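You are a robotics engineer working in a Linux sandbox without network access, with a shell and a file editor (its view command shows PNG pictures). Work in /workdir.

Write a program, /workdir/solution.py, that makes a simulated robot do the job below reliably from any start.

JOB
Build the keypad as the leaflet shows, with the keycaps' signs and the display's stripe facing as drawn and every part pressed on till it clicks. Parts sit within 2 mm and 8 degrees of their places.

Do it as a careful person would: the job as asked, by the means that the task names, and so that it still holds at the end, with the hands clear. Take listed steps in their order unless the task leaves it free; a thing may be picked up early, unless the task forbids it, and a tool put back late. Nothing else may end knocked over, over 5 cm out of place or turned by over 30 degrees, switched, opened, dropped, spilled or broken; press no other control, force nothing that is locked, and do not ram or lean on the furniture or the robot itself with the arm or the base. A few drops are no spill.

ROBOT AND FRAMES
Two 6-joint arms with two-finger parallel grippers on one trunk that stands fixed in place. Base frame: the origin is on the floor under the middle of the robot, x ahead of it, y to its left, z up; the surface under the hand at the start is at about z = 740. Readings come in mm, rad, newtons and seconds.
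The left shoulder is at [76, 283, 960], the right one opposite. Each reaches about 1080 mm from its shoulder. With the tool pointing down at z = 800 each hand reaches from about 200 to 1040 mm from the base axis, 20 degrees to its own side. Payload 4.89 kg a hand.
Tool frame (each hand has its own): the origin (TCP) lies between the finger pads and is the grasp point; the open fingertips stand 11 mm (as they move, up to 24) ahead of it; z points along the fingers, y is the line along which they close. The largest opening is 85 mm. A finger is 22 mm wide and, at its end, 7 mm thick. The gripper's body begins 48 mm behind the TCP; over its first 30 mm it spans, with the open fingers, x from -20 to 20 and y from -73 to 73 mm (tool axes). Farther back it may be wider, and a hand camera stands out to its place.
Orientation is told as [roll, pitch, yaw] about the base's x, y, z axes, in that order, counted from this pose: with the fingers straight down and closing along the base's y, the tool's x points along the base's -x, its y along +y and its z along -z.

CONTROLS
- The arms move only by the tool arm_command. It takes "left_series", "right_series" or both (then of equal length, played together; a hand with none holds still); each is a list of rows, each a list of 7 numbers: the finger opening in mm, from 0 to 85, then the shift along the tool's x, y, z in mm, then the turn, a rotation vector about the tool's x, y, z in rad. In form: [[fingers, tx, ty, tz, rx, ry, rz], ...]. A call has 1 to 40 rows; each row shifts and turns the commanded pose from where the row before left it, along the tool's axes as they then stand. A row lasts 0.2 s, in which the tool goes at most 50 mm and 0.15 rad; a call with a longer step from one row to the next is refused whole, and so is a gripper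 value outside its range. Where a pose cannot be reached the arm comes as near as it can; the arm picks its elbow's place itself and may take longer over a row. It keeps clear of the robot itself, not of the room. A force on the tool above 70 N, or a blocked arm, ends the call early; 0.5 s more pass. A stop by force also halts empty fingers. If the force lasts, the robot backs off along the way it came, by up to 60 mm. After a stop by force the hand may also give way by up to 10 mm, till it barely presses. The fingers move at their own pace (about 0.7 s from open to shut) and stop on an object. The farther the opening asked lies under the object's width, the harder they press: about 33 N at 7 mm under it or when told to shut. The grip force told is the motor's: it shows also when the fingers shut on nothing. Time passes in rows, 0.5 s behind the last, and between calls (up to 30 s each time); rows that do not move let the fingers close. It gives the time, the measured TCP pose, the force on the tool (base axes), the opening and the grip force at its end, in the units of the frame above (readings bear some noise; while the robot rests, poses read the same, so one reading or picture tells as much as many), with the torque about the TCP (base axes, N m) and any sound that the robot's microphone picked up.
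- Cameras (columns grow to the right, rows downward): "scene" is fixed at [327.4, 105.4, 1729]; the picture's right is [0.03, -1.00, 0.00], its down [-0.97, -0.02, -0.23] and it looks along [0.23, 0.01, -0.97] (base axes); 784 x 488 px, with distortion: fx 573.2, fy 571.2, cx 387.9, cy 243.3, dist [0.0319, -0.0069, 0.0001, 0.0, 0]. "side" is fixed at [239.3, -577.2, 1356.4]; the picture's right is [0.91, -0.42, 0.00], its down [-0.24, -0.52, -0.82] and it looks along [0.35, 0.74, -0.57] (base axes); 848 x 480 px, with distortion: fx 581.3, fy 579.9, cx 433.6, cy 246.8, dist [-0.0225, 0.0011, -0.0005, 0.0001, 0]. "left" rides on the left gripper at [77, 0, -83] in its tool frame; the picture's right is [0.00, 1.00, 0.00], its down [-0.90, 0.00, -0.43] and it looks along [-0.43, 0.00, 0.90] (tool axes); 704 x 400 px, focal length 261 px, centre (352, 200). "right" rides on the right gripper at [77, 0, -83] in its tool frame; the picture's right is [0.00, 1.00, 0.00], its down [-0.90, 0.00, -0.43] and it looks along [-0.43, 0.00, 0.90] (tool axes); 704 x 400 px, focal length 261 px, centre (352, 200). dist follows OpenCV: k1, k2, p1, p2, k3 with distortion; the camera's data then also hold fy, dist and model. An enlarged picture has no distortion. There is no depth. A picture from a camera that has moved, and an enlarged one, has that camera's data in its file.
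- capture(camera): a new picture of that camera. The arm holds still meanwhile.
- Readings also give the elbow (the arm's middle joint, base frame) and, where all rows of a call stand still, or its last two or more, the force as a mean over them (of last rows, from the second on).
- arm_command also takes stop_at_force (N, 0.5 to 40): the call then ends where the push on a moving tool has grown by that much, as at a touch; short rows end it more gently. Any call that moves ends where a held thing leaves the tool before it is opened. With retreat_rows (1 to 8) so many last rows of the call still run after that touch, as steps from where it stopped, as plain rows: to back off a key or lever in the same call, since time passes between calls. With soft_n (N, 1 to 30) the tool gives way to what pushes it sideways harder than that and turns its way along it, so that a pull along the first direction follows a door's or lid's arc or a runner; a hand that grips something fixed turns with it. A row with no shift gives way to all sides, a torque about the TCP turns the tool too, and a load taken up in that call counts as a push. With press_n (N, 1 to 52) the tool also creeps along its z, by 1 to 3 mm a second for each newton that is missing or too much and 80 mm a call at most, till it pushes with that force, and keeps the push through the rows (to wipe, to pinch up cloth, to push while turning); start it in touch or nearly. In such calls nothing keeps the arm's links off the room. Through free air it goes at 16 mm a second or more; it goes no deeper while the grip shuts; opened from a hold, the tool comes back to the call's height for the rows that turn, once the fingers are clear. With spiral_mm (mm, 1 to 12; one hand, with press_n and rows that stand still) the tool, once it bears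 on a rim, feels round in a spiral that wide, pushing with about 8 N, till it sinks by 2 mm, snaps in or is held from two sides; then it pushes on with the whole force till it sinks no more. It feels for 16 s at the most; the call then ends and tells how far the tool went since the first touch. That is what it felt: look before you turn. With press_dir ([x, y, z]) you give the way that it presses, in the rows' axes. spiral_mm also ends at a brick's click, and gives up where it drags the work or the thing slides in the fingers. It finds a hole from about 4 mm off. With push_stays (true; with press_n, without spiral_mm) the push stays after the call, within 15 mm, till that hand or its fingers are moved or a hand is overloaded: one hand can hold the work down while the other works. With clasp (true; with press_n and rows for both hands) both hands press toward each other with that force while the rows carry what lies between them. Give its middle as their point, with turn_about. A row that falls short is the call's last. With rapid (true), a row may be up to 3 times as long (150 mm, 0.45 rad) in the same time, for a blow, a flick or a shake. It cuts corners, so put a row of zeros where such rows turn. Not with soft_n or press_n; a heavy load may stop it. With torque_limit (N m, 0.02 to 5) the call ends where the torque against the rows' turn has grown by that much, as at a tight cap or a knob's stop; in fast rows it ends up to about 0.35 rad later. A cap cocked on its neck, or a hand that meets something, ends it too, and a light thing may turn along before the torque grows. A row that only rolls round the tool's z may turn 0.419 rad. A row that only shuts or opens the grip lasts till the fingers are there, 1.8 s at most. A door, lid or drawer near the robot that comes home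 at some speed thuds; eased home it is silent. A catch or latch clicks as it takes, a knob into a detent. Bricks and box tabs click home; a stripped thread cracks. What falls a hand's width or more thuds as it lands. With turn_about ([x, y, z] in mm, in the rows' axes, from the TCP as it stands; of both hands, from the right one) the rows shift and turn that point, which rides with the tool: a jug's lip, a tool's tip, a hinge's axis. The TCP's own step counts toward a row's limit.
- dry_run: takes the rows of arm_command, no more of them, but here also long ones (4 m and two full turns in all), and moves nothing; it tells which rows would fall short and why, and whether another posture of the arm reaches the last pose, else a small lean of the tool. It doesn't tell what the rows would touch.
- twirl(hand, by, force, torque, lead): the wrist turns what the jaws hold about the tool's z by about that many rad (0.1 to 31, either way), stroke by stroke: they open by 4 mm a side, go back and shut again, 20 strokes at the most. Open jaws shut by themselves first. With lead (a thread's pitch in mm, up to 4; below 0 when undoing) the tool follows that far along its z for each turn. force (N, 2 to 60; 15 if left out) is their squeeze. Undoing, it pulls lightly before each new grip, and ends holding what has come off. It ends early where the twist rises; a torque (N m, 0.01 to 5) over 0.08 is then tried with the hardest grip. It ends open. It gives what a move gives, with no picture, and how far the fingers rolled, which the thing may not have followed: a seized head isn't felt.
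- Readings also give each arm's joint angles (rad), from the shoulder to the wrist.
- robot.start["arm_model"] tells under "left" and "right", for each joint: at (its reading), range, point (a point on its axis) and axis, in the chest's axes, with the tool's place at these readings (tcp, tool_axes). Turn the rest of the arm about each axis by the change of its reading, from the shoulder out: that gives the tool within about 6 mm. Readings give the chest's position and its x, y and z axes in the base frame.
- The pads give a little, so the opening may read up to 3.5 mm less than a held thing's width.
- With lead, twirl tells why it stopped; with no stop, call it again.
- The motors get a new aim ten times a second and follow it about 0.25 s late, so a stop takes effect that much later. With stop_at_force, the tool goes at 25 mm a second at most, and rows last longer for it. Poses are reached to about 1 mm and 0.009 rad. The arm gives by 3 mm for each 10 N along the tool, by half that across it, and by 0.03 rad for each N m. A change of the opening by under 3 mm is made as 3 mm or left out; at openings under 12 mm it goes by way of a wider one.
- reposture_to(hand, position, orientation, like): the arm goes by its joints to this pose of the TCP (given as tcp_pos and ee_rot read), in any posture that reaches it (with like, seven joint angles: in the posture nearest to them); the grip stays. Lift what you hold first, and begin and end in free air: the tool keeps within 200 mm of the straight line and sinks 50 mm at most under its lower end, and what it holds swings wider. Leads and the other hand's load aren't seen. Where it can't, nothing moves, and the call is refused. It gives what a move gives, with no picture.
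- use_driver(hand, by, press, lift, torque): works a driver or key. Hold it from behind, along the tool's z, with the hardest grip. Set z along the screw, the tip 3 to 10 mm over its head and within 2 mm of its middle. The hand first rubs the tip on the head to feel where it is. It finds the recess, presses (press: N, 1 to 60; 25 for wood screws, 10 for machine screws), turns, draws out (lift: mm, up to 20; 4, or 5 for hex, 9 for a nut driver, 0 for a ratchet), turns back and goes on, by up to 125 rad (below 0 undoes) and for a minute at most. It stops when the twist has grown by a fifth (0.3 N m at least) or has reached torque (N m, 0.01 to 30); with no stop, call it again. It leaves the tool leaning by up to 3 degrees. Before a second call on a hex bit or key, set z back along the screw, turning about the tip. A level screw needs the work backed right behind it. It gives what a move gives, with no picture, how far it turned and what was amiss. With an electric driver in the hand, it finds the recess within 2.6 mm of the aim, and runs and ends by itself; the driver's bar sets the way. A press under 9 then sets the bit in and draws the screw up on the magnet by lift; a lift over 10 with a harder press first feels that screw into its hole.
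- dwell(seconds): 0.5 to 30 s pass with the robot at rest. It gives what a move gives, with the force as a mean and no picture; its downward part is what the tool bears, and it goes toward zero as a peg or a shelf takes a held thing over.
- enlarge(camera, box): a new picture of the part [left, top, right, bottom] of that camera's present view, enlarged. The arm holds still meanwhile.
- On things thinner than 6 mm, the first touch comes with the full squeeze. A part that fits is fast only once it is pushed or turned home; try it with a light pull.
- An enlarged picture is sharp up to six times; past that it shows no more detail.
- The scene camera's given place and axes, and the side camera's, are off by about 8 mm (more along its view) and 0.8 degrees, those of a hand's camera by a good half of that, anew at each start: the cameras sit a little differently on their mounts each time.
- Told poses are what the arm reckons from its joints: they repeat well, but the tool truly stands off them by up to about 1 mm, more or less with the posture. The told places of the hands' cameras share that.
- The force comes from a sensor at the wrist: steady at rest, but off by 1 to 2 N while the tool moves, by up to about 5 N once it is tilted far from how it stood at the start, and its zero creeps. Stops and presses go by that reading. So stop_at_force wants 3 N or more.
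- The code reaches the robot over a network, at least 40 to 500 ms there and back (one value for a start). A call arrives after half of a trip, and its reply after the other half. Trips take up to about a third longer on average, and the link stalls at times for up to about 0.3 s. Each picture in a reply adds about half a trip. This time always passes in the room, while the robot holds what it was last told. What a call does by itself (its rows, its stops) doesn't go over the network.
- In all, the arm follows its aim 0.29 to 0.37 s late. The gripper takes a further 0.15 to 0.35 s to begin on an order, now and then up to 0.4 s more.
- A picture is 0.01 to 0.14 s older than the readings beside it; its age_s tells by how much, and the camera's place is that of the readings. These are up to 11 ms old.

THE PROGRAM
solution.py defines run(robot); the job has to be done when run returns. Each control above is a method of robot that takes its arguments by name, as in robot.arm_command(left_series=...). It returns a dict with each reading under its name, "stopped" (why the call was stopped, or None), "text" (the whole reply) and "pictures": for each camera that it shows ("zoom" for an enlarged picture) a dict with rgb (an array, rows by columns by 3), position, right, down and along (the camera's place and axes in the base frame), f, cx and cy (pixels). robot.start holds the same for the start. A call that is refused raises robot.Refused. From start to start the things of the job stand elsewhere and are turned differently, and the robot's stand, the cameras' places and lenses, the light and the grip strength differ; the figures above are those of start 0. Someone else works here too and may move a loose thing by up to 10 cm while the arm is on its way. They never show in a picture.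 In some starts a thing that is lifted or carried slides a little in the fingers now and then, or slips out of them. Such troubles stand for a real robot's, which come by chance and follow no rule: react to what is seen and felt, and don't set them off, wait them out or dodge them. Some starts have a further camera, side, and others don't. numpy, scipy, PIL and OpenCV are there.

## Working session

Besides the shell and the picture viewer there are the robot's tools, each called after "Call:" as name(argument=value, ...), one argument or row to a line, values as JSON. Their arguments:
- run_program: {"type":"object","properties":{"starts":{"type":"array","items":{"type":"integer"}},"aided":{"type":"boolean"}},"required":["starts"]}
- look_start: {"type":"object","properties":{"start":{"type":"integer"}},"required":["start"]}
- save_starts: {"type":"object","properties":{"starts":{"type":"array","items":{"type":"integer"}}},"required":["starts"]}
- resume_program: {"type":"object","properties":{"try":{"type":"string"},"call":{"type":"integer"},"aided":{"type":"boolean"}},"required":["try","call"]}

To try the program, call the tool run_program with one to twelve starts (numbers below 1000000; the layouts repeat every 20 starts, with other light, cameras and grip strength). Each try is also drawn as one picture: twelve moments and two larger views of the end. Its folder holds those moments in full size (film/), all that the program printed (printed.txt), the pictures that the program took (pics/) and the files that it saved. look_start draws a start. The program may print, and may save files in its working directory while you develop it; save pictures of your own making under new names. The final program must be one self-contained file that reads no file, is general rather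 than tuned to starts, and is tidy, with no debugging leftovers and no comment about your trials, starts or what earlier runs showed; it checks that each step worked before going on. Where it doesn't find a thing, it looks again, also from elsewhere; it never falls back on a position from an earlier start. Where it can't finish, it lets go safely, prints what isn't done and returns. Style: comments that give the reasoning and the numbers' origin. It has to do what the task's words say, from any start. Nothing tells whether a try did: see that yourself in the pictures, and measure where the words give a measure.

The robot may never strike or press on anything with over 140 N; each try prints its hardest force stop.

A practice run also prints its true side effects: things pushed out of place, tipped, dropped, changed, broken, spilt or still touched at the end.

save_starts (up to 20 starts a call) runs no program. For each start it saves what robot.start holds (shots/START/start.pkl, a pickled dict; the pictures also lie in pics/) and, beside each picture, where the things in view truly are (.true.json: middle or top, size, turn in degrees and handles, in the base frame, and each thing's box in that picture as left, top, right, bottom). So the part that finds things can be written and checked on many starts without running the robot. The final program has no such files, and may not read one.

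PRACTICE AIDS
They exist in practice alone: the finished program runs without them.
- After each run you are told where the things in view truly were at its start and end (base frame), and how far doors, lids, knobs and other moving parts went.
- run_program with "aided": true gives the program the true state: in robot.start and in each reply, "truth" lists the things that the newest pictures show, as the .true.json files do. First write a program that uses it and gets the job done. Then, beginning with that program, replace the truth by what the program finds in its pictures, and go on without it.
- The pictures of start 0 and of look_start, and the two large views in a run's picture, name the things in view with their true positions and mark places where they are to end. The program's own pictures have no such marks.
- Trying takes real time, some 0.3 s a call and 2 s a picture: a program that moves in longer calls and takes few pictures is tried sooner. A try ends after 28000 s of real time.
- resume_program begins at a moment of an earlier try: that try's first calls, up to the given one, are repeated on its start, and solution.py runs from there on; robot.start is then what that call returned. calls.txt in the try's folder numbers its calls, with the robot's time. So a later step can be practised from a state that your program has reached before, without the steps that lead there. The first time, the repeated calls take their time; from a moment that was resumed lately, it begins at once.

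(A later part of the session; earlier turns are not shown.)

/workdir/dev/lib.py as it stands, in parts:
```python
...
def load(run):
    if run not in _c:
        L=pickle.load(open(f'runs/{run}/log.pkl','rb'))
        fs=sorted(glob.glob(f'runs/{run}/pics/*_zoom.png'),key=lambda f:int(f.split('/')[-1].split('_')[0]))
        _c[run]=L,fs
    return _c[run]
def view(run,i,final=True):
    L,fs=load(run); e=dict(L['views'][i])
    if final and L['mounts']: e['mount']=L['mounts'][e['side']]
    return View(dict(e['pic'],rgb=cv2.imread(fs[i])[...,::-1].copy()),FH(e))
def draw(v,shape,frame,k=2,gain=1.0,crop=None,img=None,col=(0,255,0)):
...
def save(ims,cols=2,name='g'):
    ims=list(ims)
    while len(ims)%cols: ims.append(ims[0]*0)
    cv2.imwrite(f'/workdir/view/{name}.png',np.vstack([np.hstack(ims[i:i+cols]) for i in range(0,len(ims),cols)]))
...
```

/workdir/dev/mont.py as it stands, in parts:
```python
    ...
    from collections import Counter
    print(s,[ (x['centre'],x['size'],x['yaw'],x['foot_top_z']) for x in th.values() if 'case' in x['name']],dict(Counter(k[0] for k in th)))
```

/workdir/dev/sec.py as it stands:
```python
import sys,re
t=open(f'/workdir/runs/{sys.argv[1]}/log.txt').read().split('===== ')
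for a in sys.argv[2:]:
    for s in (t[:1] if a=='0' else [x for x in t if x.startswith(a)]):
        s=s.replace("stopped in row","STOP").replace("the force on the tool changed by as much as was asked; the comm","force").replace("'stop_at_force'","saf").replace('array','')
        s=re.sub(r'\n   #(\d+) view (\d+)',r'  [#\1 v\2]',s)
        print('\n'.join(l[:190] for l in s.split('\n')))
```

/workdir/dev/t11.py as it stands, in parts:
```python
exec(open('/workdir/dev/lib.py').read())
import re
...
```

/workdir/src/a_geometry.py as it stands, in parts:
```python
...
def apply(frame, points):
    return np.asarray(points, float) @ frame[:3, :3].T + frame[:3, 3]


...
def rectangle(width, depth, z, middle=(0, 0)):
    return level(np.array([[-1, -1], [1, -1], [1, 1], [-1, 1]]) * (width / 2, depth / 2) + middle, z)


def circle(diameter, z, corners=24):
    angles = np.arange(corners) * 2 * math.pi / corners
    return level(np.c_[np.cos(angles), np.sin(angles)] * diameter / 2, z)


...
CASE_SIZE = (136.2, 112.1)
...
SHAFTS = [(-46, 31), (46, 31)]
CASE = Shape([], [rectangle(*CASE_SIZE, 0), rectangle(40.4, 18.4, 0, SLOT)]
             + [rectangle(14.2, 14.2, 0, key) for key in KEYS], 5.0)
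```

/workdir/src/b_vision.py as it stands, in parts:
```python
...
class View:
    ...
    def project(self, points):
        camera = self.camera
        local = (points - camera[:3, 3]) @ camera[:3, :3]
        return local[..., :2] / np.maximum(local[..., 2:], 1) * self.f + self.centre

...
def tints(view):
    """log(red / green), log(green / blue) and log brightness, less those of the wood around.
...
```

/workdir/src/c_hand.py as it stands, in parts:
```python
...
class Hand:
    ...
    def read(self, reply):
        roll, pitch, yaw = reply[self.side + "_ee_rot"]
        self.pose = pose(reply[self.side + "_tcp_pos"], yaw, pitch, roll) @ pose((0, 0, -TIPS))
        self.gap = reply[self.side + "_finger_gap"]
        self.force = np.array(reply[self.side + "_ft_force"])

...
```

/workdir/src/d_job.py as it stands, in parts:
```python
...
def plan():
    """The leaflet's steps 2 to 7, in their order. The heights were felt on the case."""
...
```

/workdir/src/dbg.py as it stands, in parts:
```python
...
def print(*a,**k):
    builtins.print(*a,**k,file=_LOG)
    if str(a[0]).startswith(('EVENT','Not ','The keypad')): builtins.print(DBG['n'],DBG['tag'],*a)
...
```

Call:
run_program(
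  starts=[1,2,5,6,7,9,10,11,12,13,14,15],
  aided=true,
)

```text
start 1: the program ran to its end; ended at 129 s after 79 calls; force stops 0; side effects: none; picture: runs/018_start1/film.png
truly, at the start (base frame, mm): keypad case middle [543.0, 113.0, 756.0], turned -88.0 degrees; key switch middle [596.0, 391.0, 748.0], turned -116.0 degrees; key switch middle [436.0, 10.0, 748.0], turned -151.0 degrees; key switch middle [451.0, 248.0, 748.0], turned 124.0 degrees; key switch middle [634.0, 5.0, 748.0], turned 78.0 degrees; key switch middle [393.0, 185.0, 748.0], turned -141.0 degrees; key switch middle [594.0, 219.0, 748.0], turned 56.0 degrees; key switch middle [544.0, -60.0, 748.0], turned 162.0 degrees; key switch middle [649.0, -77.0, 748.0], turned 20.0 degrees; red keycap middle [661.0, -129.0, 745.0], turned -121.0 degrees; yellow keycap middle [740.0, -116.0, 745.0], turned -31.0 degrees; white keycap middle [676.0, 282.0, 745.0], turned -15.0 degrees; purple keycap middle [687.0, 98.0, 745.0], turned 126.0 degrees; blue keycap middle [375.0, -65.0, 745.0], turned 125.0 degrees; orange keycap middle [336.0, 56.0, 745.0], turned 133.0 degrees; green keycap middle [569.0, 2.0, 745.0], turned 176.0 degrees
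truly, at the end (base frame, mm): keypad case middle [543.0, 113.0, 756.0], turned -88.0 degrees; key switch middle [596.0, 391.0, 748.0], turned -116.0 degrees; key switch middle [398.0, 138.0, 748.0], turned -67.0 degrees; key switch middle [451.0, 248.0, 748.0], turned 124.0 degrees; key switch middle [534.0, 153.0, 763.0], turned -178.0 degrees; key switch middle [393.0, 185.0, 748.0], turned -141.0 degrees; key switch middle [594.0, 219.0, 748.0], turned 56.0 degrees; key switch middle [544.0, -60.0, 748.0], turned 162.0 degrees; key switch middle [649.0, -77.0, 748.0], turned 20.0 degrees; red keycap middle [661.0, -129.0, 745.0], turned -121.0 degrees; yellow keycap middle [740.0, -116.0, 745.0], turned -31.0 degrees; white keycap middle [676.0, 282.0, 745.0], turned -15.0 degrees; purple keycap middle [687.0, 98.0, 745.0], turned 126.0 degrees; blue keycap middle [375.0, -65.0, 745.0], turned 125.0 degrees; orange keycap middle [336.0, 56.0, 745.0], turned 133.0 degrees; green keycap middle [569.0, 2.0, 745.0], turned 176.0 degrees

start 2: the program ran to its end; ended at 535 s after 408 calls; force stops 0; side effects: none; picture: runs/018_start2/film.png
truly, at the start (base frame, mm): keypad case middle [539.0, 189.0, 756.0], turned -74.0 degrees; key switch middle [724.0, 5.0, 748.0], turned -13.0 degrees; key switch middle [599.0, 41.0, 748.0], turned -10.0 degrees; key switch middle [748.0, 138.0, 748.0], turned 118.0 degrees; key switch middle [524.0, -68.0, 748.0], turned -50.0 degrees; key switch middle [783.0, -147.0, 748.0], turned -72.0 degrees; key switch middle [645.0, -163.0, 748.0], turned 86.0 degrees; key switch middle [761.0, 47.0, 748.0], turned 128.0 degrees; key switch middle [720.0, 190.0, 748.0], turned 167.0 degrees; red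 keycap middle [653.0, -129.0, 745.0], turned -82.0 degrees; yellow keycap middle [654.0, -321.0, 745.0], turned 104.0 degrees; white keycap middle [637.0, -269.0, 745.0], turned -93.0 degrees; purple keycap middle [680.0, -82.0, 745.0], turned -69.0 degrees; blue keycap middle [563.0, -45.0, 745.0], turned 31.0 degrees; orange keycap middle [852.0, -185.0, 745.0], turned 170.0 degrees; green keycap middle [787.0, -60.0, 745.0], turned -104.0 degrees
truly, at the end (base frame, mm): keypad case middle [615.0, 184.0, 756.0], turned -75.0 degrees; key switch middle [611.0, 169.0, 763.0], turned 105.0 degrees; key switch middle [597.0, 221.0, 763.0], turned 105.0 degrees; key switch middle [591.0, 135.0, 763.0], turned 15.0 degrees; key switch middle [618.0, 142.0, 763.0], turned 16.0 degrees; key switch middle [577.0, 187.0, 763.0], turned 15.0 degrees; key switch middle [570.0, 213.0, 763.0], turned 105.0 degrees; key switch middle [604.0, 195.0, 763.0], turned -165.0 degrees; key switch middle [584.0, 161.0, 763.0], turned 105.0 degrees; red keycap middle [597.0, 221.0, 771.0], turned 15.0 degrees; yellow keycap middle [604.0, 195.0, 771.0], turned -75.0 degrees; white keycap middle [611.0, 169.0, 771.0], turned 15.0 degrees; purple keycap middle [618.0, 142.0, 771.0], turned 105.0 degrees; blue keycap middle [570.0, 213.0, 771.0], turned -74.0 degrees; orange keycap middle [575.0, 176.0, 769.0], turned -73.0 degrees; green keycap middle [787.0, -60.0, 745.0], turned -104.0 degrees

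start 5: the program ran to its end; ended at 254 s after 183 calls; force stops 0; side effects: none; picture: runs/018_start5/film.png
truly, at the start (base frame, mm): keypad case middle [551.0, 5.0, 756.0], turned -173.0 degrees; key switch middle [474.0, -103.0, 748.0], turned -65.0 degrees; key switch middle [629.0, 105.0, 748.0], turned 13.0 degrees; key switch middle [473.0, 289.0, 748.0], turned -128.0 degrees; key switch middle [653.0, -168.0, 748.0], turned 87.0 degrees; key switch middle [652.0, 141.0, 748.0], turned 92.0 degrees; key switch middle [384.0, 145.0, 748.0], turned 17.0 degrees; key switch middle [631.0, -99.0, 748.0], turned 47.0 degrees; key switch middle [531.0, 234.0, 748.0], turned -17.0 degrees; red keycap middle [703.0, -139.0, 745.0], turned -55.0 degrees; yellow keycap middle [505.0, -293.0, 745.0], turned -166.0 degrees; white keycap middle [678.0, -81.0, 745.0], turned -9.0 degrees; purple keycap middle [448.0, -260.0, 745.0], turned -142.0 degrees; blue keycap middle [511.0, -237.0, 745.0], turned -58.0 degrees; orange keycap middle [693.0, 187.0, 745.0], turned 23.0 degrees; green keycap middle [572.0, -432.0, 745.0], turned -90.0 degrees
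truly, at the end (base frame, mm): keypad case middle [535.0, 59.0, 756.0], turned -169.0 degrees; key switch middle [573.0, 74.0, 763.0], turned -78.0 degrees; key switch middle [494.0, 59.0, 763.0], turned 12.0 degrees; key switch middle [473.0, 289.0, 748.0], turned -128.0 degrees; key switch middle [520.0, 64.0, 763.0], turned 101.0 degrees; key switch middle [568.0, 102.0, 763.0], turned 101.0 degrees; key switch middle [562.0, 44.0, 768.0], turned -12.0 degrees; key switch middle [547.0, 69.0, 763.0], turned 12.0 degrees; key switch middle [531.0, 234.0, 748.0], turned -17.0 degrees; red keycap middle [703.0, -139.0, 745.0], turned -55.0 degrees; yellow keycap middle [505.0, -293.0, 745.0], turned -166.0 degrees; white keycap middle [678.0, -81.0, 745.0], turned -9.0 degrees; purple keycap middle [448.0, -260.0, 745.0], turned -142.0 degrees; blue keycap middle [511.0, -237.0, 745.0], turned -58.0 degrees; orange keycap middle [693.0, 187.0, 745.0], turned 23.0 degrees; green keycap middle [572.0, -432.0, 745.0], turned -90.0 degrees

start 6: the program ran to its end; ended at 233 s after 136 calls; force stops 0; side effects: none; picture: runs/018_start6/film.png
truly, at the start (base frame, mm): keypad case middle [531.0, -76.0, 756.0], turned -64.0 degrees; key switch middle [728.0, -245.0, 748.0], turned -175.0 degrees; key switch middle [633.0, 218.0, 748.0], turned -76.0 degrees; key switch middle [698.0, 8.0, 748.0], turned 127.0 degrees; key switch middle [527.0, 247.0, 748.0], turned -153.0 degrees; key switch middle [799.0, 52.0, 748.0], turned -94.0 degrees; key switch middle [522.0, 73.0, 748.0], turned 98.0 degrees; key switch middle [780.0, 91.0, 748.0], turned -180.0 degrees; key switch middle [642.0, 46.0, 748.0], turned 154.0 degrees; red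 keycap middle [479.0, -186.0, 745.0], turned 94.0 degrees; yellow keycap middle [674.0, -220.0, 745.0], turned 82.0 degrees; white keycap middle [601.0, -268.0, 745.0], turned -138.0 degrees; purple keycap middle [690.0, -44.0, 745.0], turned -91.0 degrees; blue keycap middle [751.0, -204.0, 745.0], turned 29.0 degrees; orange keycap middle [657.0, -9.0, 745.0], turned 87.0 degrees; green keycap middle [768.0, -130.0, 745.0], turned -106.0 degrees
truly, at the end (base frame, mm): keypad case middle [531.0, -76.0, 756.0], turned -64.0 degrees; key switch middle [530.0, -91.0, 763.0], turned 115.0 degrees; key switch middle [633.0, 218.0, 748.0], turned -76.0 degrees; key switch middle [518.0, -67.0, 763.0], turned -154.0 degrees; key switch middle [527.0, 247.0, 748.0], turned -153.0 degrees; key switch middle [593.0, -28.0, 748.0], turned -48.0 degrees; key switch middle [522.0, 73.0, 748.0], turned 98.0 degrees; key switch middle [780.0, 91.0, 748.0], turned -180.0 degrees; key switch middle [506.0, -43.0, 763.0], turned -155.0 degrees; red keycap middle [479.0, -186.0, 745.0], turned 94.0 degrees; yellow keycap middle [674.0, -220.0, 745.0], turned 82.0 degrees; white keycap middle [601.0, -268.0, 745.0], turned -138.0 degrees; purple keycap middle [690.0, -44.0, 745.0], turned -91.0 degrees; blue keycap middle [751.0, -204.0, 745.0], turned 29.0 degrees; orange keycap middle [657.0, -9.0, 745.0], turned 87.0 degrees; green keycap middle [768.0, -130.0, 745.0], turned -106.0 degrees
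92 switch 3 EVENT lost [ 727.26 -245.6   744.9 ] [ 600.89 -147.68  791.9 ] case 27
94 switch 3 EVENT new [('switch', array([ 640.14, -179.4 ]))]

start 7: the program ran to its end; ended at 621 s after 424 calls; force stops 0; side effects: none; picture: runs/018_start7/film.png
truly, at the start (base frame, mm): keypad case middle [336.0, 172.0, 756.0], turned 168.0 degrees; key switch middle [594.0, 66.0, 748.0], turned -161.0 degrees; key switch middle [660.0, 325.0, 748.0], turned 34.0 degrees; key switch middle [644.0, 187.0, 748.0], turned -104.0 degrees; key switch middle [586.0, 185.0, 748.0], turned 132.0 degrees; key switch middle [599.0, 126.0, 748.0], turned 141.0 degrees; key switch middle [547.0, 271.0, 748.0], turned -121.0 degrees; key switch middle [678.0, 111.0, 748.0], turned 122.0 degrees; key switch middle [518.0, -176.0, 748.0], turned -86.0 degrees; red keycap middle [531.0, -301.0, 745.0], turned 14.0 degrees; yellow keycap middle [545.0, -74.0, 745.0], turned 75.0 degrees; white keycap middle [556.0, -139.0, 745.0], turned 67.0 degrees; purple keycap middle [639.0, -19.0, 745.0], turned 76.0 degrees; blue keycap middle [694.0, -71.0, 745.0], turned 58.0 degrees; orange keycap middle [627.0, -56.0, 745.0], turned 102.0 degrees; green keycap middle [706.0, -293.0, 745.0], turned 122.0 degrees
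truly, at the end (base frame, mm): keypad case middle [329.0, 173.0, 756.0], turned 168.0 degrees; key switch middle [375.0, 200.0, 763.0], turned 168.0 degrees; key switch middle [296.0, 217.0, 763.0], turned -12.0 degrees; key switch middle [349.0, 206.0, 763.0], turned -101.0 degrees; key switch middle [343.0, 178.0, 763.0], turned 168.0 degrees; key switch middle [290.0, 189.0, 763.0], turned 168.0 degrees; key switch middle [317.0, 184.0, 763.0], turned -102.0 degrees; key switch middle [323.0, 211.0, 763.0], turned 168.0 degrees; key switch middle [370.0, 173.0, 763.0], turned -101.0 degrees; red keycap middle [370.0, 173.0, 771.0], turned -12.0 degrees; yellow keycap middle [343.0, 178.0, 771.0], turned 168.0 degrees; white keycap middle [317.0, 184.0, 771.0], turned 78.0 degrees; purple keycap middle [290.0, 189.0, 771.0], turned -12.0 degrees; blue keycap middle [375.0, 200.0, 771.0], turned 168.0 degrees; orange keycap middle [349.0, 206.0, 771.0], turned 169.0 degrees; green keycap middle [323.0, 211.0, 771.0], turned 168.0 degrees
61 switch 2 EVENT take failed

start 9: the program ran to its end; ended at 495 s after 313 calls; force stops 0; side effects: none; picture: runs/018_start9/film.png
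truly, at the start (base frame, mm): keypad case middle [465.0, 39.0, 756.0], turned -46.0 degrees; key switch middle [437.0, 242.0, 748.0], turned 141.0 degrees; key switch middle [645.0, 160.0, 748.0], turned -53.0 degrees; key switch middle [534.0, 380.0, 748.0], turned 35.0 degrees; key switch middle [657.0, 120.0, 748.0], turned -51.0 degrees; key switch middle [643.0, 3.0, 748.0], turned -88.0 degrees; key switch middle [732.0, 313.0, 748.0], turned 12.0 degrees; key switch middle [490.0, 236.0, 748.0], turned -96.0 degrees; key switch middle [703.0, 108.0, 748.0], turned -136.0 degrees; red keycap middle [647.0, 40.0, 745.0], turned 101.0 degrees; yellow keycap middle [611.0, -112.0, 745.0], turned 168.0 degrees; white keycap middle [581.0, 55.0, 745.0], turned 45.0 degrees; purple keycap middle [563.0, -267.0, 745.0], turned 67.0 degrees; blue keycap middle [667.0, -45.0, 745.0], turned 59.0 degrees; orange keycap middle [691.0, 290.0, 745.0], turned 10.0 degrees; green keycap middle [743.0, -12.0, 745.0], turned 116.0 degrees
truly, at the end (base frame, mm): keypad case middle [459.0, 40.0, 756.0], turned -49.0 degrees; key switch middle [461.0, 25.0, 763.0], turned 131.0 degrees; key switch middle [405.0, 47.0, 763.0], turned -47.0 degrees; key switch middle [440.0, 6.0, 763.0], turned -49.0 degrees; key switch middle [479.0, 4.0, 763.0], turned -49.0 degrees; key switch middle [426.0, 65.0, 763.0], turned 131.0 degrees; key switch middle [458.0, -14.0, 763.0], turned -47.0 degrees; key switch middle [444.0, 45.0, 763.0], turned -139.0 degrees; key switch middle [423.0, 26.0, 763.0], turned -138.0 degrees; red keycap middle [426.0, 65.0, 771.0], turned 41.0 degrees; yellow keycap middle [444.0, 45.0, 771.0], turned -49.0 degrees; white keycap middle [595.0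, 77.0, 749.0], turned -105.0 degrees; purple keycap middle [563.0, -267.0, 745.0], turned 67.0 degrees; blue keycap middle [667.0, -45.0, 745.0], turned 59.0 degrees; orange keycap middle [691.0, 290.0, 745.0], turned 10.0 degrees; green keycap middle [743.0, -12.0, 745.0], turned 116.0 degrees

start 10: the program ran to its end; ended at 431 s after 332 calls; force stops 0; side effects: none; picture: runs/018_start10/film.png
truly, at the start (base frame, mm): keypad case middle [544.0, -89.0, 756.0], turned -92.0 degrees; key switch middle [703.0, -49.0, 748.0], turned -111.0 degrees; key switch middle [441.0, 231.0, 748.0], turned -20.0 degrees; key switch middle [555.0, 67.0, 748.0], turned 164.0 degrees; key switch middle [514.0, -201.0, 748.0], turned -27.0 degrees; key switch middle [454.0, -47.0, 748.0], turned 112.0 degrees; key switch middle [694.0, 124.0, 748.0], turned 48.0 degrees; key switch middle [493.0, 120.0, 748.0], turned 176.0 degrees; key switch middle [446.0, -189.0, 748.0], turned 87.0 degrees; red keycap middle [537.0, -374.0, 745.0], turned 13.0 degrees; yellow keycap middle [451.0, -94.0, 745.0], turned 138.0 degrees; white keycap middle [484.0, -338.0, 745.0], turned -13.0 degrees; purple keycap middle [642.0, -169.0, 745.0], turned 39.0 degrees; blue keycap middle [637.0, -22.0, 745.0], turned 92.0 degrees; orange keycap middle [436.0, -404.0, 745.0], turned 46.0 degrees; green keycap middle [505.0, 21.0, 745.0], turned 19.0 degrees
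truly, at the end (base frame, mm): keypad case middle [555.0, -114.0, 756.0], turned -92.0 degrees; key switch middle [546.0, -154.0, 763.0], turned -1.0 degrees; key switch middle [518.0, -153.0, 763.0], turned -92.0 degrees; key switch middle [521.0, -72.0, 763.0], turned 88.0 degrees; key switch middle [549.0, -73.0, 763.0], turned -2.0 degrees; key switch middle [548.0, -100.0, 763.0], turned 178.0 degrees; key switch middle [519.0, -126.0, 763.0], turned -2.0 degrees; key switch middle [520.0, -99.0, 763.0], turned 88.0 degrees; key switch middle [547.0, -127.0, 763.0], turned 178.0 degrees; red keycap middle [549.0, -73.0, 771.0], turned 88.0 degrees; yellow keycap middle [548.0, -100.0, 771.0], turned -92.0 degrees; white keycap middle [534.0, -203.0, 745.0], turned 71.0 degrees; purple keycap middle [642.0, -169.0, 745.0], turned 39.0 degrees; blue keycap middle [637.0, -22.0, 745.0], turned 92.0 degrees; orange keycap middle [436.0, -404.0, 745.0], turned 46.0 degrees; green keycap middle [505.0, 21.0, 745.0], turned 19.0 degrees
205 switch 7 EVENT case moved True

start 11: the program ran to its end; ended at 290 s after 182 calls; force stops 0; side effects: none; picture: runs/018_start11/film.png
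truly, at the start (base frame, mm): keypad case middle [550.0, -7.0, 756.0], turned -89.0 degrees; key switch middle [423.0, 183.0, 748.0], turned -60.0 degrees; key switch middle [650.0, 222.0, 748.0], turned 102.0 degrees; key switch middle [516.0, 294.0, 748.0], turned -83.0 degrees; key switch middle [664.0, -155.0, 748.0], turned -91.0 degrees; key switch middle [713.0, 223.0, 748.0], turned 78.0 degrees; key switch middle [688.0, 14.0, 748.0], turned 104.0 degrees; key switch middle [601.0, 131.0, 748.0], turned 26.0 degrees; key switch middle [545.0, 118.0, 748.0], turned 39.0 degrees; red keycap middle [708.0, -59.0, 745.0], turned -42.0 degrees; yellow keycap middle [403.0, -58.0, 745.0], turned -40.0 degrees; white keycap middle [560.0, -123.0, 745.0], turned 166.0 degrees; purple keycap middle [424.0, -18.0, 745.0], turned -52.0 degrees; blue keycap middle [521.0, -389.0, 745.0], turned 158.0 degrees; orange keycap middle [676.0, -105.0, 745.0], turned 7.0 degrees; green keycap middle [502.0, -201.0, 745.0], turned 26.0 degrees
truly, at the end (base frame, mm): keypad case middle [595.0, -27.0, 756.0], turned -86.0 degrees; key switch middle [471.0, 35.0, 747.0], turned -168.0 degrees; key switch middle [556.0, 11.0, 763.0], turned 5.0 degrees; key switch middle [516.0, 294.0, 748.0], turned -83.0 degrees; key switch middle [586.0, -14.0, 763.0], turned 4.0 degrees; key switch middle [713.0, 223.0, 748.0], turned 78.0 degrees; key switch middle [584.0, 13.0, 763.0], turned -176.0 degrees; key switch middle [590.0, -68.0, 763.0], turned -86.0 degrees; key switch middle [588.0, -41.0, 763.0], turned 5.0 degrees; red keycap middle [708.0, -59.0, 745.0], turned -42.0 degrees; yellow keycap middle [403.0, -58.0, 745.0], turned -40.0 degrees; white keycap middle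 [560.0, -123.0, 745.0], turned 166.0 degrees; purple keycap middle [424.0, -18.0, 745.0], turned -52.0 degrees; blue keycap middle [521.0, -389.0, 745.0], turned 158.0 degrees; orange keycap middle [676.0, -105.0, 745.0], turned 7.0 degrees; green keycap middle [502.0, -201.0, 745.0], turned 26.0 degrees

start 12: the program ran to its end; ended at 435 s after 340 calls; force stops 0; side effects: none; picture: runs/018_start12/film.png
truly, at the start (base frame, mm): keypad case middle [656.0, -10.0, 756.0], turned -80.0 degrees; key switch middle [689.0, -128.0, 748.0], turned -42.0 degrees; key switch middle [675.0, 241.0, 748.0], turned 49.0 degrees; key switch middle [487.0, -1.0, 748.0], turned 161.0 degrees; key switch middle [776.0, 302.0, 748.0], turned 18.0 degrees; key switch middle [544.0, -15.0, 748.0], turned 132.0 degrees; key switch middle [630.0, 242.0, 748.0], turned -36.0 degrees; key switch middle [527.0, 262.0, 748.0], turned 159.0 degrees; key switch middle [484.0, 86.0, 748.0], turned -168.0 degrees; red keycap middle [771.0, -128.0, 745.0], turned -176.0 degrees; yellow keycap middle [500.0, -73.0, 745.0], turned 121.0 degrees; white keycap middle [772.0, 135.0, 745.0], turned 158.0 degrees; purple keycap middle [604.0, -151.0, 745.0], turned 99.0 degrees; blue keycap middle [842.0, -284.0, 745.0], turned -10.0 degrees; orange keycap middle [686.0, -402.0, 745.0], turned -151.0 degrees; green keycap middle [703.0, -321.0, 745.0], turned -158.0 degrees
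truly, at the end (base frame, mm): keypad case middle [651.0, -7.0, 756.0], turned -81.0 degrees; key switch middle [640.0, 5.0, 763.0], turned 9.0 degrees; key switch middle [609.0, 27.0, 763.0], turned 10.0 degrees; key switch middle [645.0, -22.0, 763.0], turned -171.0 degrees; key switch middle [621.0, -53.0, 763.0], turned -81.0 degrees; key switch middle [636.0, 31.0, 763.0], turned -171.0 degrees; key switch middle [613.0, 0.0, 763.0], turned -80.0 degrees; key switch middle [617.0, -27.0, 763.0], turned 98.0 degrees; key switch middle [649.0, -49.0, 763.0], turned 99.0 degrees; red keycap middle [636.0, 31.0, 771.0], turned -81.0 degrees; yellow keycap middle [609.0, 13.0, 769.0], turned 11.0 degrees; white keycap middle [772.0, 135.0, 745.0], turned 158.0 degrees; purple keycap middle [604.0, -151.0, 745.0], turned 99.0 degrees; blue keycap middle [842.0, -284.0, 745.0], turned -10.0 degrees; orange keycap middle [686.0, -402.0, 745.0], turned -151.0 degrees; green keycap middle [703.0, -321.0, 745.0], turned -158.0 degrees
170 switch 6 EVENT case moved True
272 red keycap EVENT case moved True
297 yellow keycap EVENT lost [500.53 -73.48 745.7 ] [640.27   5.25 791.  ] case -48
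299 yellow keycap EVENT new []
299 yellow keycap EVENT survey
308 yellow keycap EVENT survey
316 yellow keycap EVENT survey
324 yellow keycap EVENT survey
332 yellow keycap EVENT survey
340 yellow keycap Not finished: it wasn't found, or couldn't be gripped

start 13: the program ran to its end; ended at 456 s after 323 calls; force stops 0; side effects: none; picture: runs/018_start13/film.png
truly, at the start (base frame, mm): keypad case middle [595.0, 90.0, 756.0], turned -85.0 degrees; key switch middle [356.0, 73.0, 748.0], turned 75.0 degrees; key switch middle [413.0, 100.0, 748.0], turned 2.0 degrees; key switch middle [533.0, 347.0, 748.0], turned -178.0 degrees; key switch middle [688.0, -78.0, 748.0], turned 141.0 degrees; key switch middle [575.0, 416.0, 748.0], turned -130.0 degrees; key switch middle [450.0, 165.0, 748.0], turned 19.0 degrees; key switch middle [643.0, -66.0, 748.0], turned 159.0 degrees; key switch middle [655.0, 244.0, 748.0], turned 70.0 degrees; red keycap middle [540.0, -51.0, 745.0], turned -90.0 degrees; yellow keycap middle [684.0, -121.0, 745.0], turned 165.0 degrees; white keycap middle [499.0, 196.0, 745.0], turned -116.0 degrees; purple keycap middle [635.0, -256.0, 745.0], turned 76.0 degrees; blue keycap middle [505.0, 63.0, 745.0], turned 155.0 degrees; orange keycap middle [445.0, -94.0, 745.0], turned 42.0 degrees; green keycap middle [551.0, -215.0, 745.0], turned -27.0 degrees
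truly, at the end (base frame, mm): keypad case middle [590.0, 86.0, 756.0], turned -86.0 degrees; key switch middle [553.0, 97.0, 763.0], turned 4.0 degrees; key switch middle [551.0, 124.0, 763.0], turned -86.0 degrees; key switch middle [555.0, 70.0, 763.0], turned 93.0 degrees; key switch middle [581.0, 99.0, 763.0], turned -177.0 degrees; key switch middle [556.0, 43.0, 763.0], turned 95.0 degrees; key switch middle [582.0, 72.0, 763.0], turned -86.0 degrees; key switch middle [579.0, 126.0, 763.0], turned -87.0 degrees; key switch middle [584.0, 45.0, 763.0], turned 4.0 degrees; red keycap middle [579.0, 126.0, 771.0], turned -176.0 degrees; yellow keycap middle [581.0, 99.0, 771.0], turned -86.0 degrees; white keycap middle [569.0, 79.0, 770.0], turned 123.0 degrees; purple keycap middle [635.0, -256.0, 745.0], turned 76.0 degrees; blue keycap middle [505.0, 63.0, 745.0], turned 155.0 degrees; orange keycap middle [445.0, -94.0, 745.0], turned 42.0 degrees; green keycap middle [551.0, -215.0, 745.0], turned -27.0 degrees

start 14: the program ran to its end; ended at 268 s after 195 calls; force stops 0; side effects: none; picture: runs/018_start14/film.png
truly, at the start (base frame, mm): keypad case middle [582.0, 58.0, 756.0], turned 115.0 degrees; key switch middle [730.0, 5.0, 748.0], turned 40.0 degrees; key switch middle [523.0, 249.0, 748.0], turned -15.0 degrees; key switch middle [657.0, 226.0, 748.0], turned 97.0 degrees; key switch middle [472.0, 65.0, 748.0], turned 105.0 degrees; key switch middle [748.0, 53.0, 748.0], turned -81.0 degrees; key switch middle [581.0, -85.0, 748.0], turned 145.0 degrees; key switch middle [516.0, 185.0, 748.0], turned 158.0 degrees; key switch middle [580.0, 296.0, 748.0], turned -144.0 degrees; red keycap middle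 [557.0, -123.0, 745.0], turned 166.0 degrees; yellow keycap middle [718.0, -190.0, 745.0], turned 113.0 degrees; white keycap middle [731.0, 142.0, 745.0], turned 16.0 degrees; purple keycap middle [586.0, -268.0, 745.0], turned -56.0 degrees; blue keycap middle [539.0, -179.0, 745.0], turned 157.0 degrees; orange keycap middle [626.0, 181.0, 745.0], turned -83.0 degrees; green keycap middle [470.0, 152.0, 745.0], turned -179.0 degrees
truly, at the end (base frame, mm): keypad case middle [634.0, 39.0, 756.0], turned 117.0 degrees; key switch middle [730.0, 5.0, 748.0], turned 40.0 degrees; key switch middle [586.0, 233.0, 747.0], turned -165.0 degrees; key switch middle [623.0, 79.0, 763.0], turned 27.0 degrees; key switch middle [635.0, 55.0, 763.0], turned 27.0 degrees; key switch middle [660.0, 7.0, 763.0], turned -153.0 degrees; key switch middle [647.0, 31.0, 763.0], turned -153.0 degrees; key switch middle [685.0, 20.0, 763.0], turned 118.0 degrees; key switch middle [580.0, 296.0, 748.0], turned -144.0 degrees; red keycap middle [557.0, -123.0, 745.0], turned 166.0 degrees; yellow keycap middle [718.0, -190.0, 745.0], turned 113.0 degrees; white keycap middle [731.0, 142.0, 745.0], turned 16.0 degrees; purple keycap middle [586.0, -268.0, 745.0], turned -56.0 degrees; blue keycap middle [539.0, -179.0, 745.0], turned 157.0 degrees; orange keycap middle [629.0, 181.0, 745.0], turned -81.0 degrees; green keycap middle [470.0, 152.0, 745.0], turned -179.0 degrees
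56 switch 1 EVENT take failed

start 15: the program ran to its end; ended at 547 s after 440 calls; force stops 0; side effects: none; picture: runs/018_start15/film.png
truly, at the start (base frame, mm): keypad case middle [670.0, -27.0, 756.0], turned 74.0 degrees; key switch middle [652.0, 205.0, 748.0], turned 79.0 degrees; key switch middle [558.0, 370.0, 748.0], turned -163.0 degrees; key switch middle [532.0, 68.0, 748.0], turned -122.0 degrees; key switch middle [704.0, 255.0, 748.0], turned 91.0 degrees; key switch middle [641.0, 168.0, 748.0], turned 81.0 degrees; key switch middle [578.0, 122.0, 748.0], turned -158.0 degrees; key switch middle [772.0, 292.0, 748.0], turned 59.0 degrees; key switch middle [491.0, 270.0, 748.0], turned -79.0 degrees; red keycap middle [458.0, 38.0, 745.0], turned -42.0 degrees; yellow keycap middle [662.0, -324.0, 745.0], turned -156.0 degrees; white keycap middle [501.0, -92.0, 745.0], turned -32.0 degrees; purple keycap middle [424.0, -59.0, 745.0], turned -175.0 degrees; blue keycap middle [460.0, -16.0, 745.0], turned -92.0 degrees; orange keycap middle [550.0, -226.0, 745.0], turned 61.0 degrees; green keycap middle [485.0, 134.0, 745.0], turned -178.0 degrees
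truly, at the end (base frame, mm): keypad case middle [667.0, -28.0, 756.0], turned 73.0 degrees; key switch middle [686.0, 9.0, 763.0], turned -17.0 degrees; key switch middle [713.0, 1.0, 763.0], turned 73.0 degrees; key switch middle [663.0, -69.0, 763.0], turned 163.0 degrees; key switch middle [690.0, -77.0, 763.0], turned -17.0 degrees; key switch middle [678.0, -17.0, 763.0], turned 73.0 degrees; key switch middle [670.0, -43.0, 763.0], turned 73.0 degrees; key switch middle [697.0, -51.0, 763.0], turned -17.0 degrees; key switch middle [705.0, -25.0, 763.0], turned 163.0 degrees; red keycap middle [663.0, -69.0, 771.0], turned -107.0 degrees; yellow keycap middle [670.0, -43.0, 771.0], turned 73.0 degrees; white keycap middle [678.0, -17.0, 771.0], turned -16.0 degrees; purple keycap middle [686.0, 9.0, 771.0], turned -107.0 degrees; blue keycap middle [690.0, -77.0, 771.0], turned 73.0 degrees; orange keycap middle [697.0, -51.0, 771.0], turned 74.0 degrees; green keycap middle [705.0, -25.0, 771.0], turned 73.0 degrees
```

```bash
cd /workdir && python3 - <<'EOF'
exec(open('/workdir/dev/lib.py').read())
ims=[]
for s in (1,2,5,6,7,9,10,11,13,14,15):
    run=f'018_start{s}'; L,fs=load(run)
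    if not L['cases']: continue
    c=L['cases'][0]
    odd=[(t['name'],t['centre'],t['tilt'],t['foot_top_z']) for t in (c['truth'] or []) if t['tilt']>3]
    print(s,c['kind'],c['near'].round(),odd)
    im=cv2.resize(draw(view(run,c['views'][1]),None,None,1,1.3),(528,300),interpolation=cv2.INTER_AREA); cv2.putText(im,f"{s} {c['kind']}",(4,16),0,.6,(255,0,255),2); ims.append(im)
save(ims,3)
EOF
python3 dev/sec.py 018_start14 "switch 5" | tail -22 | cut -c1-150
```

```text
1 switch [528.  65. 759.] [('key switch', [398.0, 138.0, 748.0], 75, [739.0, 758.0])]
2 orange keycap [579. 209. 760.] [('orange keycap', [575.0, 176.0, 769.0], 131, [759.0, 780.0])]
5 switch [580.  34. 759.] []
6 switch [548. -34. 759.] []
7 black keycap [315. 220. 759.] []
9 white keycap [467.  77. 759.] [('white keycap', [595.0, 77.0, 749.0], 92, [740.0, 758.0])]
10 white keycap [ 533. -157.  759.] []
11 switch [554. -21. 760.] [('key switch', [471.0, 35.0, 747.0], 122, [736.0, 757.0])]
13 white keycap [580.  49. 759.] [('white keycap', [569.0, 79.0, 770.0], 129, [759.0, 782.0])]
14 switch [639.  91. 759.] [('key switch', [586.0, 233.0, 747.0], 101, [738.0, 756.0])]
15 black keycap [629. -58. 760.] []
   #174 l 1 (684.4 20.1 760.6 | 0.3 0.0 -62.5) gap 14.4 F [2.5 1.6 3.2]   
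pressed (-0.2 -0.2 0.3 | 0.1 -0.2 0.1) 0
   #175 l 1 (683.9 19.6 760.9 | 0.3 0.0 -62.5) gap 18.3 F [ 0.7 -0.2  0.5]   
   #176 l 1 (683.9 19.7 791.5 | 0.3 0.0 -62.5) gap 18.3 F [0.4 0.4 0.6]   
   #177 l 8 (521.7 248.8 808.2 | 0.2 0.0 0.1) gap 25.2 F [ 0.3 -0.3  0.5]     [#178 v44]
wide [('switch', ([522.39, 249.71]))]
first (523.2 249.8 739.9 | 0.0 0.0 75.6) 0.9
clear 33.4
   #179 l 2 (523.4 250.0 792.3 | 0.1 0.1 -14.5) gap 25.2 F [ 0.3 -0.2  0.6]   
   #180 l 1 (523.2 250.0 772.7 | 0.1 0.1 -14.4) gap 25.2 F [0.1 0.2 0.6]     [#181 v45]
second (523.1 249.6 739.9 | 0.0 0.0 75.5) 0.93
   #182 l 6 (523.4 249.8 746.3 | 0.1 0.0 -14.5) gap 25.2 F [-0.4  0.5  0.4] {saf: 8}  
   #183 l 1 (523.2 249.7 745.3 | 0.1 0.0 -14.5) gap 25.2 F [-0.3  0.9  0.5]   
   #184 l 1 (523.2 249.7 745.3 | 0.1 0.0 -14.5) gap 14.4 F [-0.1  0.9  0.3]   
   #185 l 2 (523.2 249.7 791.8 | 0.1 0.0 -14.4) gap 14.4 F [0.3 0.5 0.5]   
   #186 l 7 (614.5 123.1 791.5 | -0.1 0.0 -43.7) gap 14.4 F [0.  0.4 0. ]   
   #187 l 5 (653.1 70.1 791.4 | -0.1 0.1 -44.2) gap 40.5 F [0.1 0.1 0.6]   
   #188 l 9 (638.6 90.5 801.2 | -0.0 -0.1 -114.5) gap 85.3 F [-0.3 -0.9  0.3]     [#189 v46]
   #190 l 15 (638.5 90.3 801.1 | 0.0 0.1 -0.1) gap 85.3 F [ 0.  -0.9  0.3]     [#191 v47]
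   #192 l 15 (638.3 90.3 800.9 | 0.1 0.1 114.4) gap 85.3 F [0.5 0.4 0.7]     [#193 v48]
   #194 l 4 (637.9 160.6 802.3 | 0.2 0.0 90.1) gap 85.3 F [-0.8 -0.1  0.4]     [#195 v49]
```

View /workdir/view/g.png

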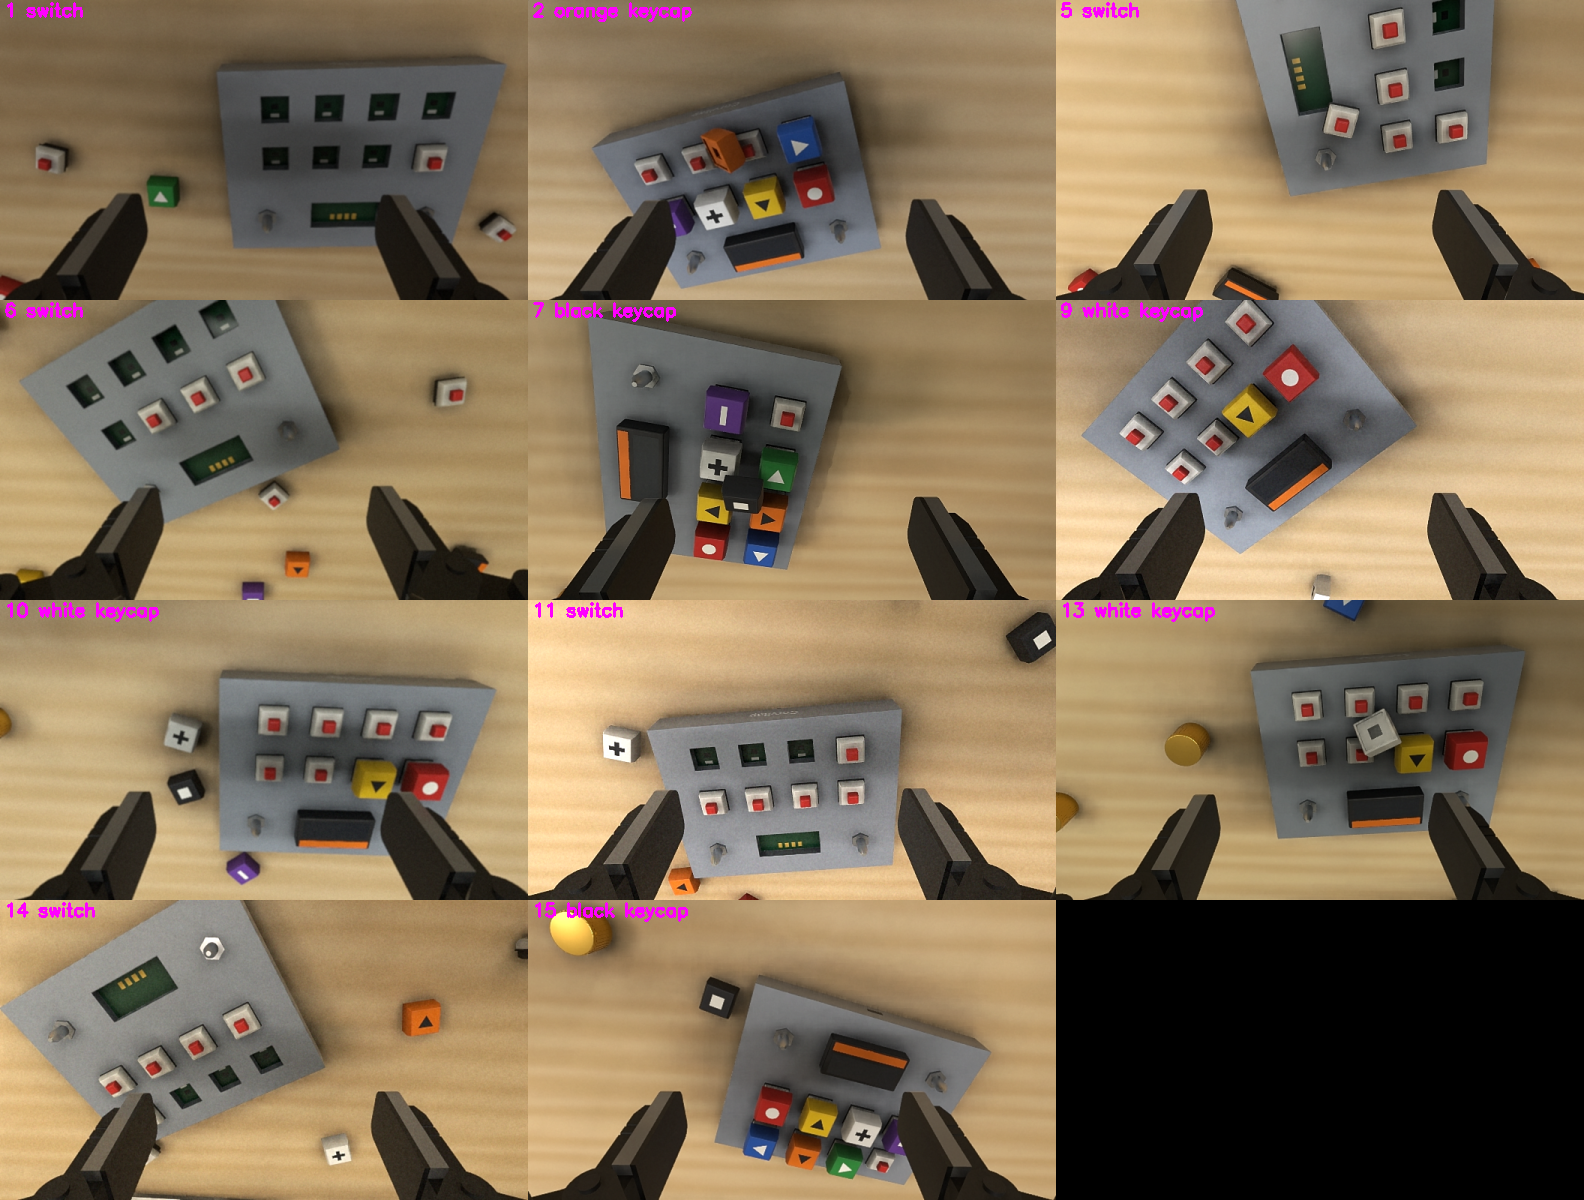

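```bash
cd /workdir && cat > dev/t12.py <<'EOF'
exec(open('/workdir/dev/lib.py').read())
import collections
steps=plan()
def known(c):
    C=c['case']; S=[('wall',apply(C,np.vstack([rectangle(*CASE_SIZE,0),rectangle(*CASE_SIZE,-19.6)]))),('plate',apply(C,rectangle(*CASE_SIZE,0)))]
    S+=[('hole',apply(C,m)) for m in CASE.marks[1:]]
    up=[('nut',apply(C,np.vstack([circle(12,0),circle(12,2),circle(6,13)])+(*s,0))) for s in SHAFTS]
    for st in steps[:c['done']]:
        f=C@st.seat; sh=st.kind.shape
        for i,s in list(enumerate(sh.solids))[::-1]:
            if apply(st.seat,s)[:,2].max()>0.1: up.append((f'{st.kind.name[:6]}{i}',apply(f,s)))
        up+=[(st.kind.name[:6]+'sign',apply(f,m)) for m in sh.marks]
    return S+sorted(up,key=lambda e:e[1][:,2].max())
D=collections.defaultdict(list)
for s in (1,2,5,6,7,9,10,11,13,14,15):
    run=f'018_start{s}'; c=load(run)[0]['cases'][0]
    for i in c['views']:
        v=view(run,i); K=known(c); lab=np.zeros(v.hidden.shape,'u1'); names=['wood']+[k for k,_ in K]
        for j,(k,p) in enumerate(K): cv2.fillConvexPoly(lab,cv2.convexHull(v.project(p).round().astype('i4')),j+1)
        t=tints(v); ok=(cv2.erode(lab,np.ones((5,5)))==cv2.dilate(lab,np.ones((5,5))))&(v.hidden==0)
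        pl=np.median(t[ok&(lab==2)],0)
        for j,k in enumerate(names):
            x=t[ok&(lab==j)]
            if len(x): D[k].append(x[np.random.randint(len(x),size=60)]); D[k+'-rel'].append(x[np.random.randint(len(x),size=60)]-pl)
for k in sorted(D):
    if k.endswith('rel') and k[:5] not in('plate','wall-','hole-','switc','white','black','displ','nut-r'): continue
    x=np.vstack(D[k]); print('%-16s'%k,*[np.percentile(x[:,i],(5,25,50,75,95)).round(2) for i in range(3)])
EOF
python3 dev/t12.py
```

```text
blue k0          [-0.74 -0.68 -0.62 -0.55 -0.38] [-0.91 -0.89 -0.86 -0.83 -0.73] [-1.54 -0.76 -0.48 -0.35 -0.24]
blue ksign       [-0.16 -0.15 -0.14 -0.13 -0.13] [-0.3  -0.25 -0.23 -0.21 -0.19] [0.27 0.4  0.47 0.56 0.67]
displa0          [-0.31 -0.19 -0.16 -0.14 -0.11] [-0.49 -0.35 -0.3  -0.27 -0.22] [-1.94 -1.41 -1.22 -1.02 -0.38]
displa0-rel      [-0.14 -0.02  0.01  0.03  0.06] [-0.2  -0.04  0.    0.03  0.07] [-1.93 -1.32 -1.1  -0.91 -0.25]
displasign       [0.34 0.44 0.48 0.5  0.54] [0.13 0.42 0.57 0.7  0.85] [-0.63 -0.47 -0.36 -0.21  0.01]
displasign-rel   [0.51 0.62 0.65 0.68 0.71] [0.44 0.71 0.88 1.   1.16] [-0.51 -0.35 -0.25 -0.12  0.15]
green 0          [-1.02 -0.97 -0.89 -0.82 -0.17] [-0.14  0.33  0.38  0.43  0.5 ] [-1.48 -1.06 -0.7  -0.55 -0.28]
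green sign       [-0.2  -0.15 -0.15 -0.14 -0.13] [-0.24 -0.23 -0.22 -0.2  -0.18] [0.12 0.38 0.43 0.47 0.62]
hole             [-0.86 -0.54 -0.36 -0.23 -0.16] [-0.29 -0.21 -0.1   0.02  0.18] [-1.99 -1.52 -1.19 -0.8  -0.06]
hole-rel         [-0.67 -0.35 -0.17 -0.05  0.02] [0.01 0.09 0.2  0.32 0.5 ] [-1.94 -1.45 -1.15 -0.76 -0.04]
nut              [-0.19 -0.17 -0.15 -0.14 -0.1 ] [-0.32 -0.29 -0.27 -0.25 -0.2 ] [-0.73 -0.51 -0.35 -0.12  0.51]
nut-rel          [-0.02  0.    0.02  0.03  0.07] [-0.01  0.01  0.03  0.05  0.1 ] [-0.66 -0.44 -0.26 -0.05  0.53]
orange0          [0.39 0.48 0.49 0.52 0.57] [0.27 0.54 0.66 0.75 0.93] [-1.54 -0.89 -0.44 -0.29 -0.01]
orangesign       [-0.15 -0.14 -0.12 -0.01  0.34] [-0.29 -0.27 -0.24 -0.19  0.18] [-1.36 -1.17 -1.04 -0.7  -0.65]
plate            [-0.19 -0.18 -0.17 -0.17 -0.14] [-0.33 -0.32 -0.3  -0.29 -0.26] [-0.54 -0.19 -0.07  0.04  0.2 ]
plate-rel        [-0.02 -0.01  0.    0.01  0.03] [-0.03 -0.01 -0.    0.01  0.03] [-0.4  -0.1   0.    0.1   0.26]
purple0          [-0.17  0.21  0.25  0.28  0.32] [-1.05 -1.   -0.95 -0.87 -0.27] [-1.57 -1.19 -0.78 -0.46 -0.21]
purplesign       [-0.15 -0.15 -0.14 -0.13 -0.09] [-0.32 -0.26 -0.25 -0.23 -0.22] [0.35 0.38 0.48 0.59 0.64]
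red ke0          [0.65 0.94 1.02 1.11 1.2 ] [-0.24 -0.19 -0.15 -0.1  -0.02] [-1.58 -1.13 -0.78 -0.65 -0.26]
red kesign       [-0.14 -0.14 -0.13 -0.12 -0.03] [-0.25 -0.23 -0.22 -0.21 -0.18] [0.2  0.34 0.39 0.49 0.77]
switch0          [-0.02  0.73  0.89  1.    1.1 ] [-0.23 -0.2  -0.18 -0.14 -0.1 ] [-1.21 -0.82 -0.6  -0.38 -0.01]
switch0-rel      [0.14 0.9  1.06 1.18 1.28] [0.07 0.1  0.13 0.16 0.21] [-1.14 -0.75 -0.52 -0.31  0.09]
switch1          [-0.15 -0.13 -0.12 -0.11 -0.06] [-0.25 -0.22 -0.21 -0.19 -0.16] [-0.78 -0.26  0.04  0.25  0.46]
switch1-rel      [0.02 0.05 0.06 0.07 0.11] [0.05 0.08 0.09 0.11 0.13] [-0.71 -0.19  0.12  0.32  0.55]
switch2          [-0.18 -0.18 -0.18 -0.17 -0.16] [-0.32 -0.31 -0.3  -0.29 -0.28] [-0.35 -0.34 -0.33 -0.33 -0.31]
switch2-rel      [-0.01 -0.    0.    0.01  0.01] [-0.02 -0.    0.    0.01  0.02] [-0.32 -0.3  -0.3  -0.29 -0.28]
wall             [-0.1  -0.08 -0.06 -0.04 -0.02] [-0.2  -0.17 -0.13 -0.09 -0.05] [-0.54 -0.38 -0.3  -0.23 -0.13]
wall-rel         [0.08 0.1  0.11 0.13 0.15] [0.11 0.14 0.17 0.2  0.24] [-0.55 -0.33 -0.21 -0.13 -0.  ]
white 0          [-0.15 -0.13 -0.12 -0.1  -0.03] [-0.27 -0.25 -0.23 -0.19 -0.08] [-1.14 -0.33  0.07  0.34  0.64]
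white 0-rel      [0.02 0.04 0.05 0.08 0.14] [0.03 0.06 0.08 0.11 0.23] [-1.03 -0.22  0.23  0.47  0.72]
white sign       [-0.15 -0.14 -0.13 -0.12 -0.1 ] [-0.29 -0.26 -0.25 -0.23 -0.21] [-1.37 -1.04 -0.71  0.03  0.45]
white sign-rel   [0.03 0.04 0.04 0.05 0.07] [0.02 0.04 0.06 0.07 0.09] [-1.21 -0.96 -0.65  0.22  0.55]
wood             [-0.02 -0.01  0.    0.01  0.02] [-0.03 -0.01 -0.    0.01  0.03] [-0.17 -0.03  0.    0.04  0.07]
yellow0          [0.03 0.06 0.07 0.09 0.15] [0.38 0.89 1.04 1.18 1.35] [-1.05 -0.61 -0.28 -0.01  0.25]
yellowsign       [-0.14 -0.11 -0.09 -0.03  0.05] [-0.3  -0.27 -0.23 -0.03  0.58] [-1.42 -1.12 -0.91 -0.69 -0.51]
```

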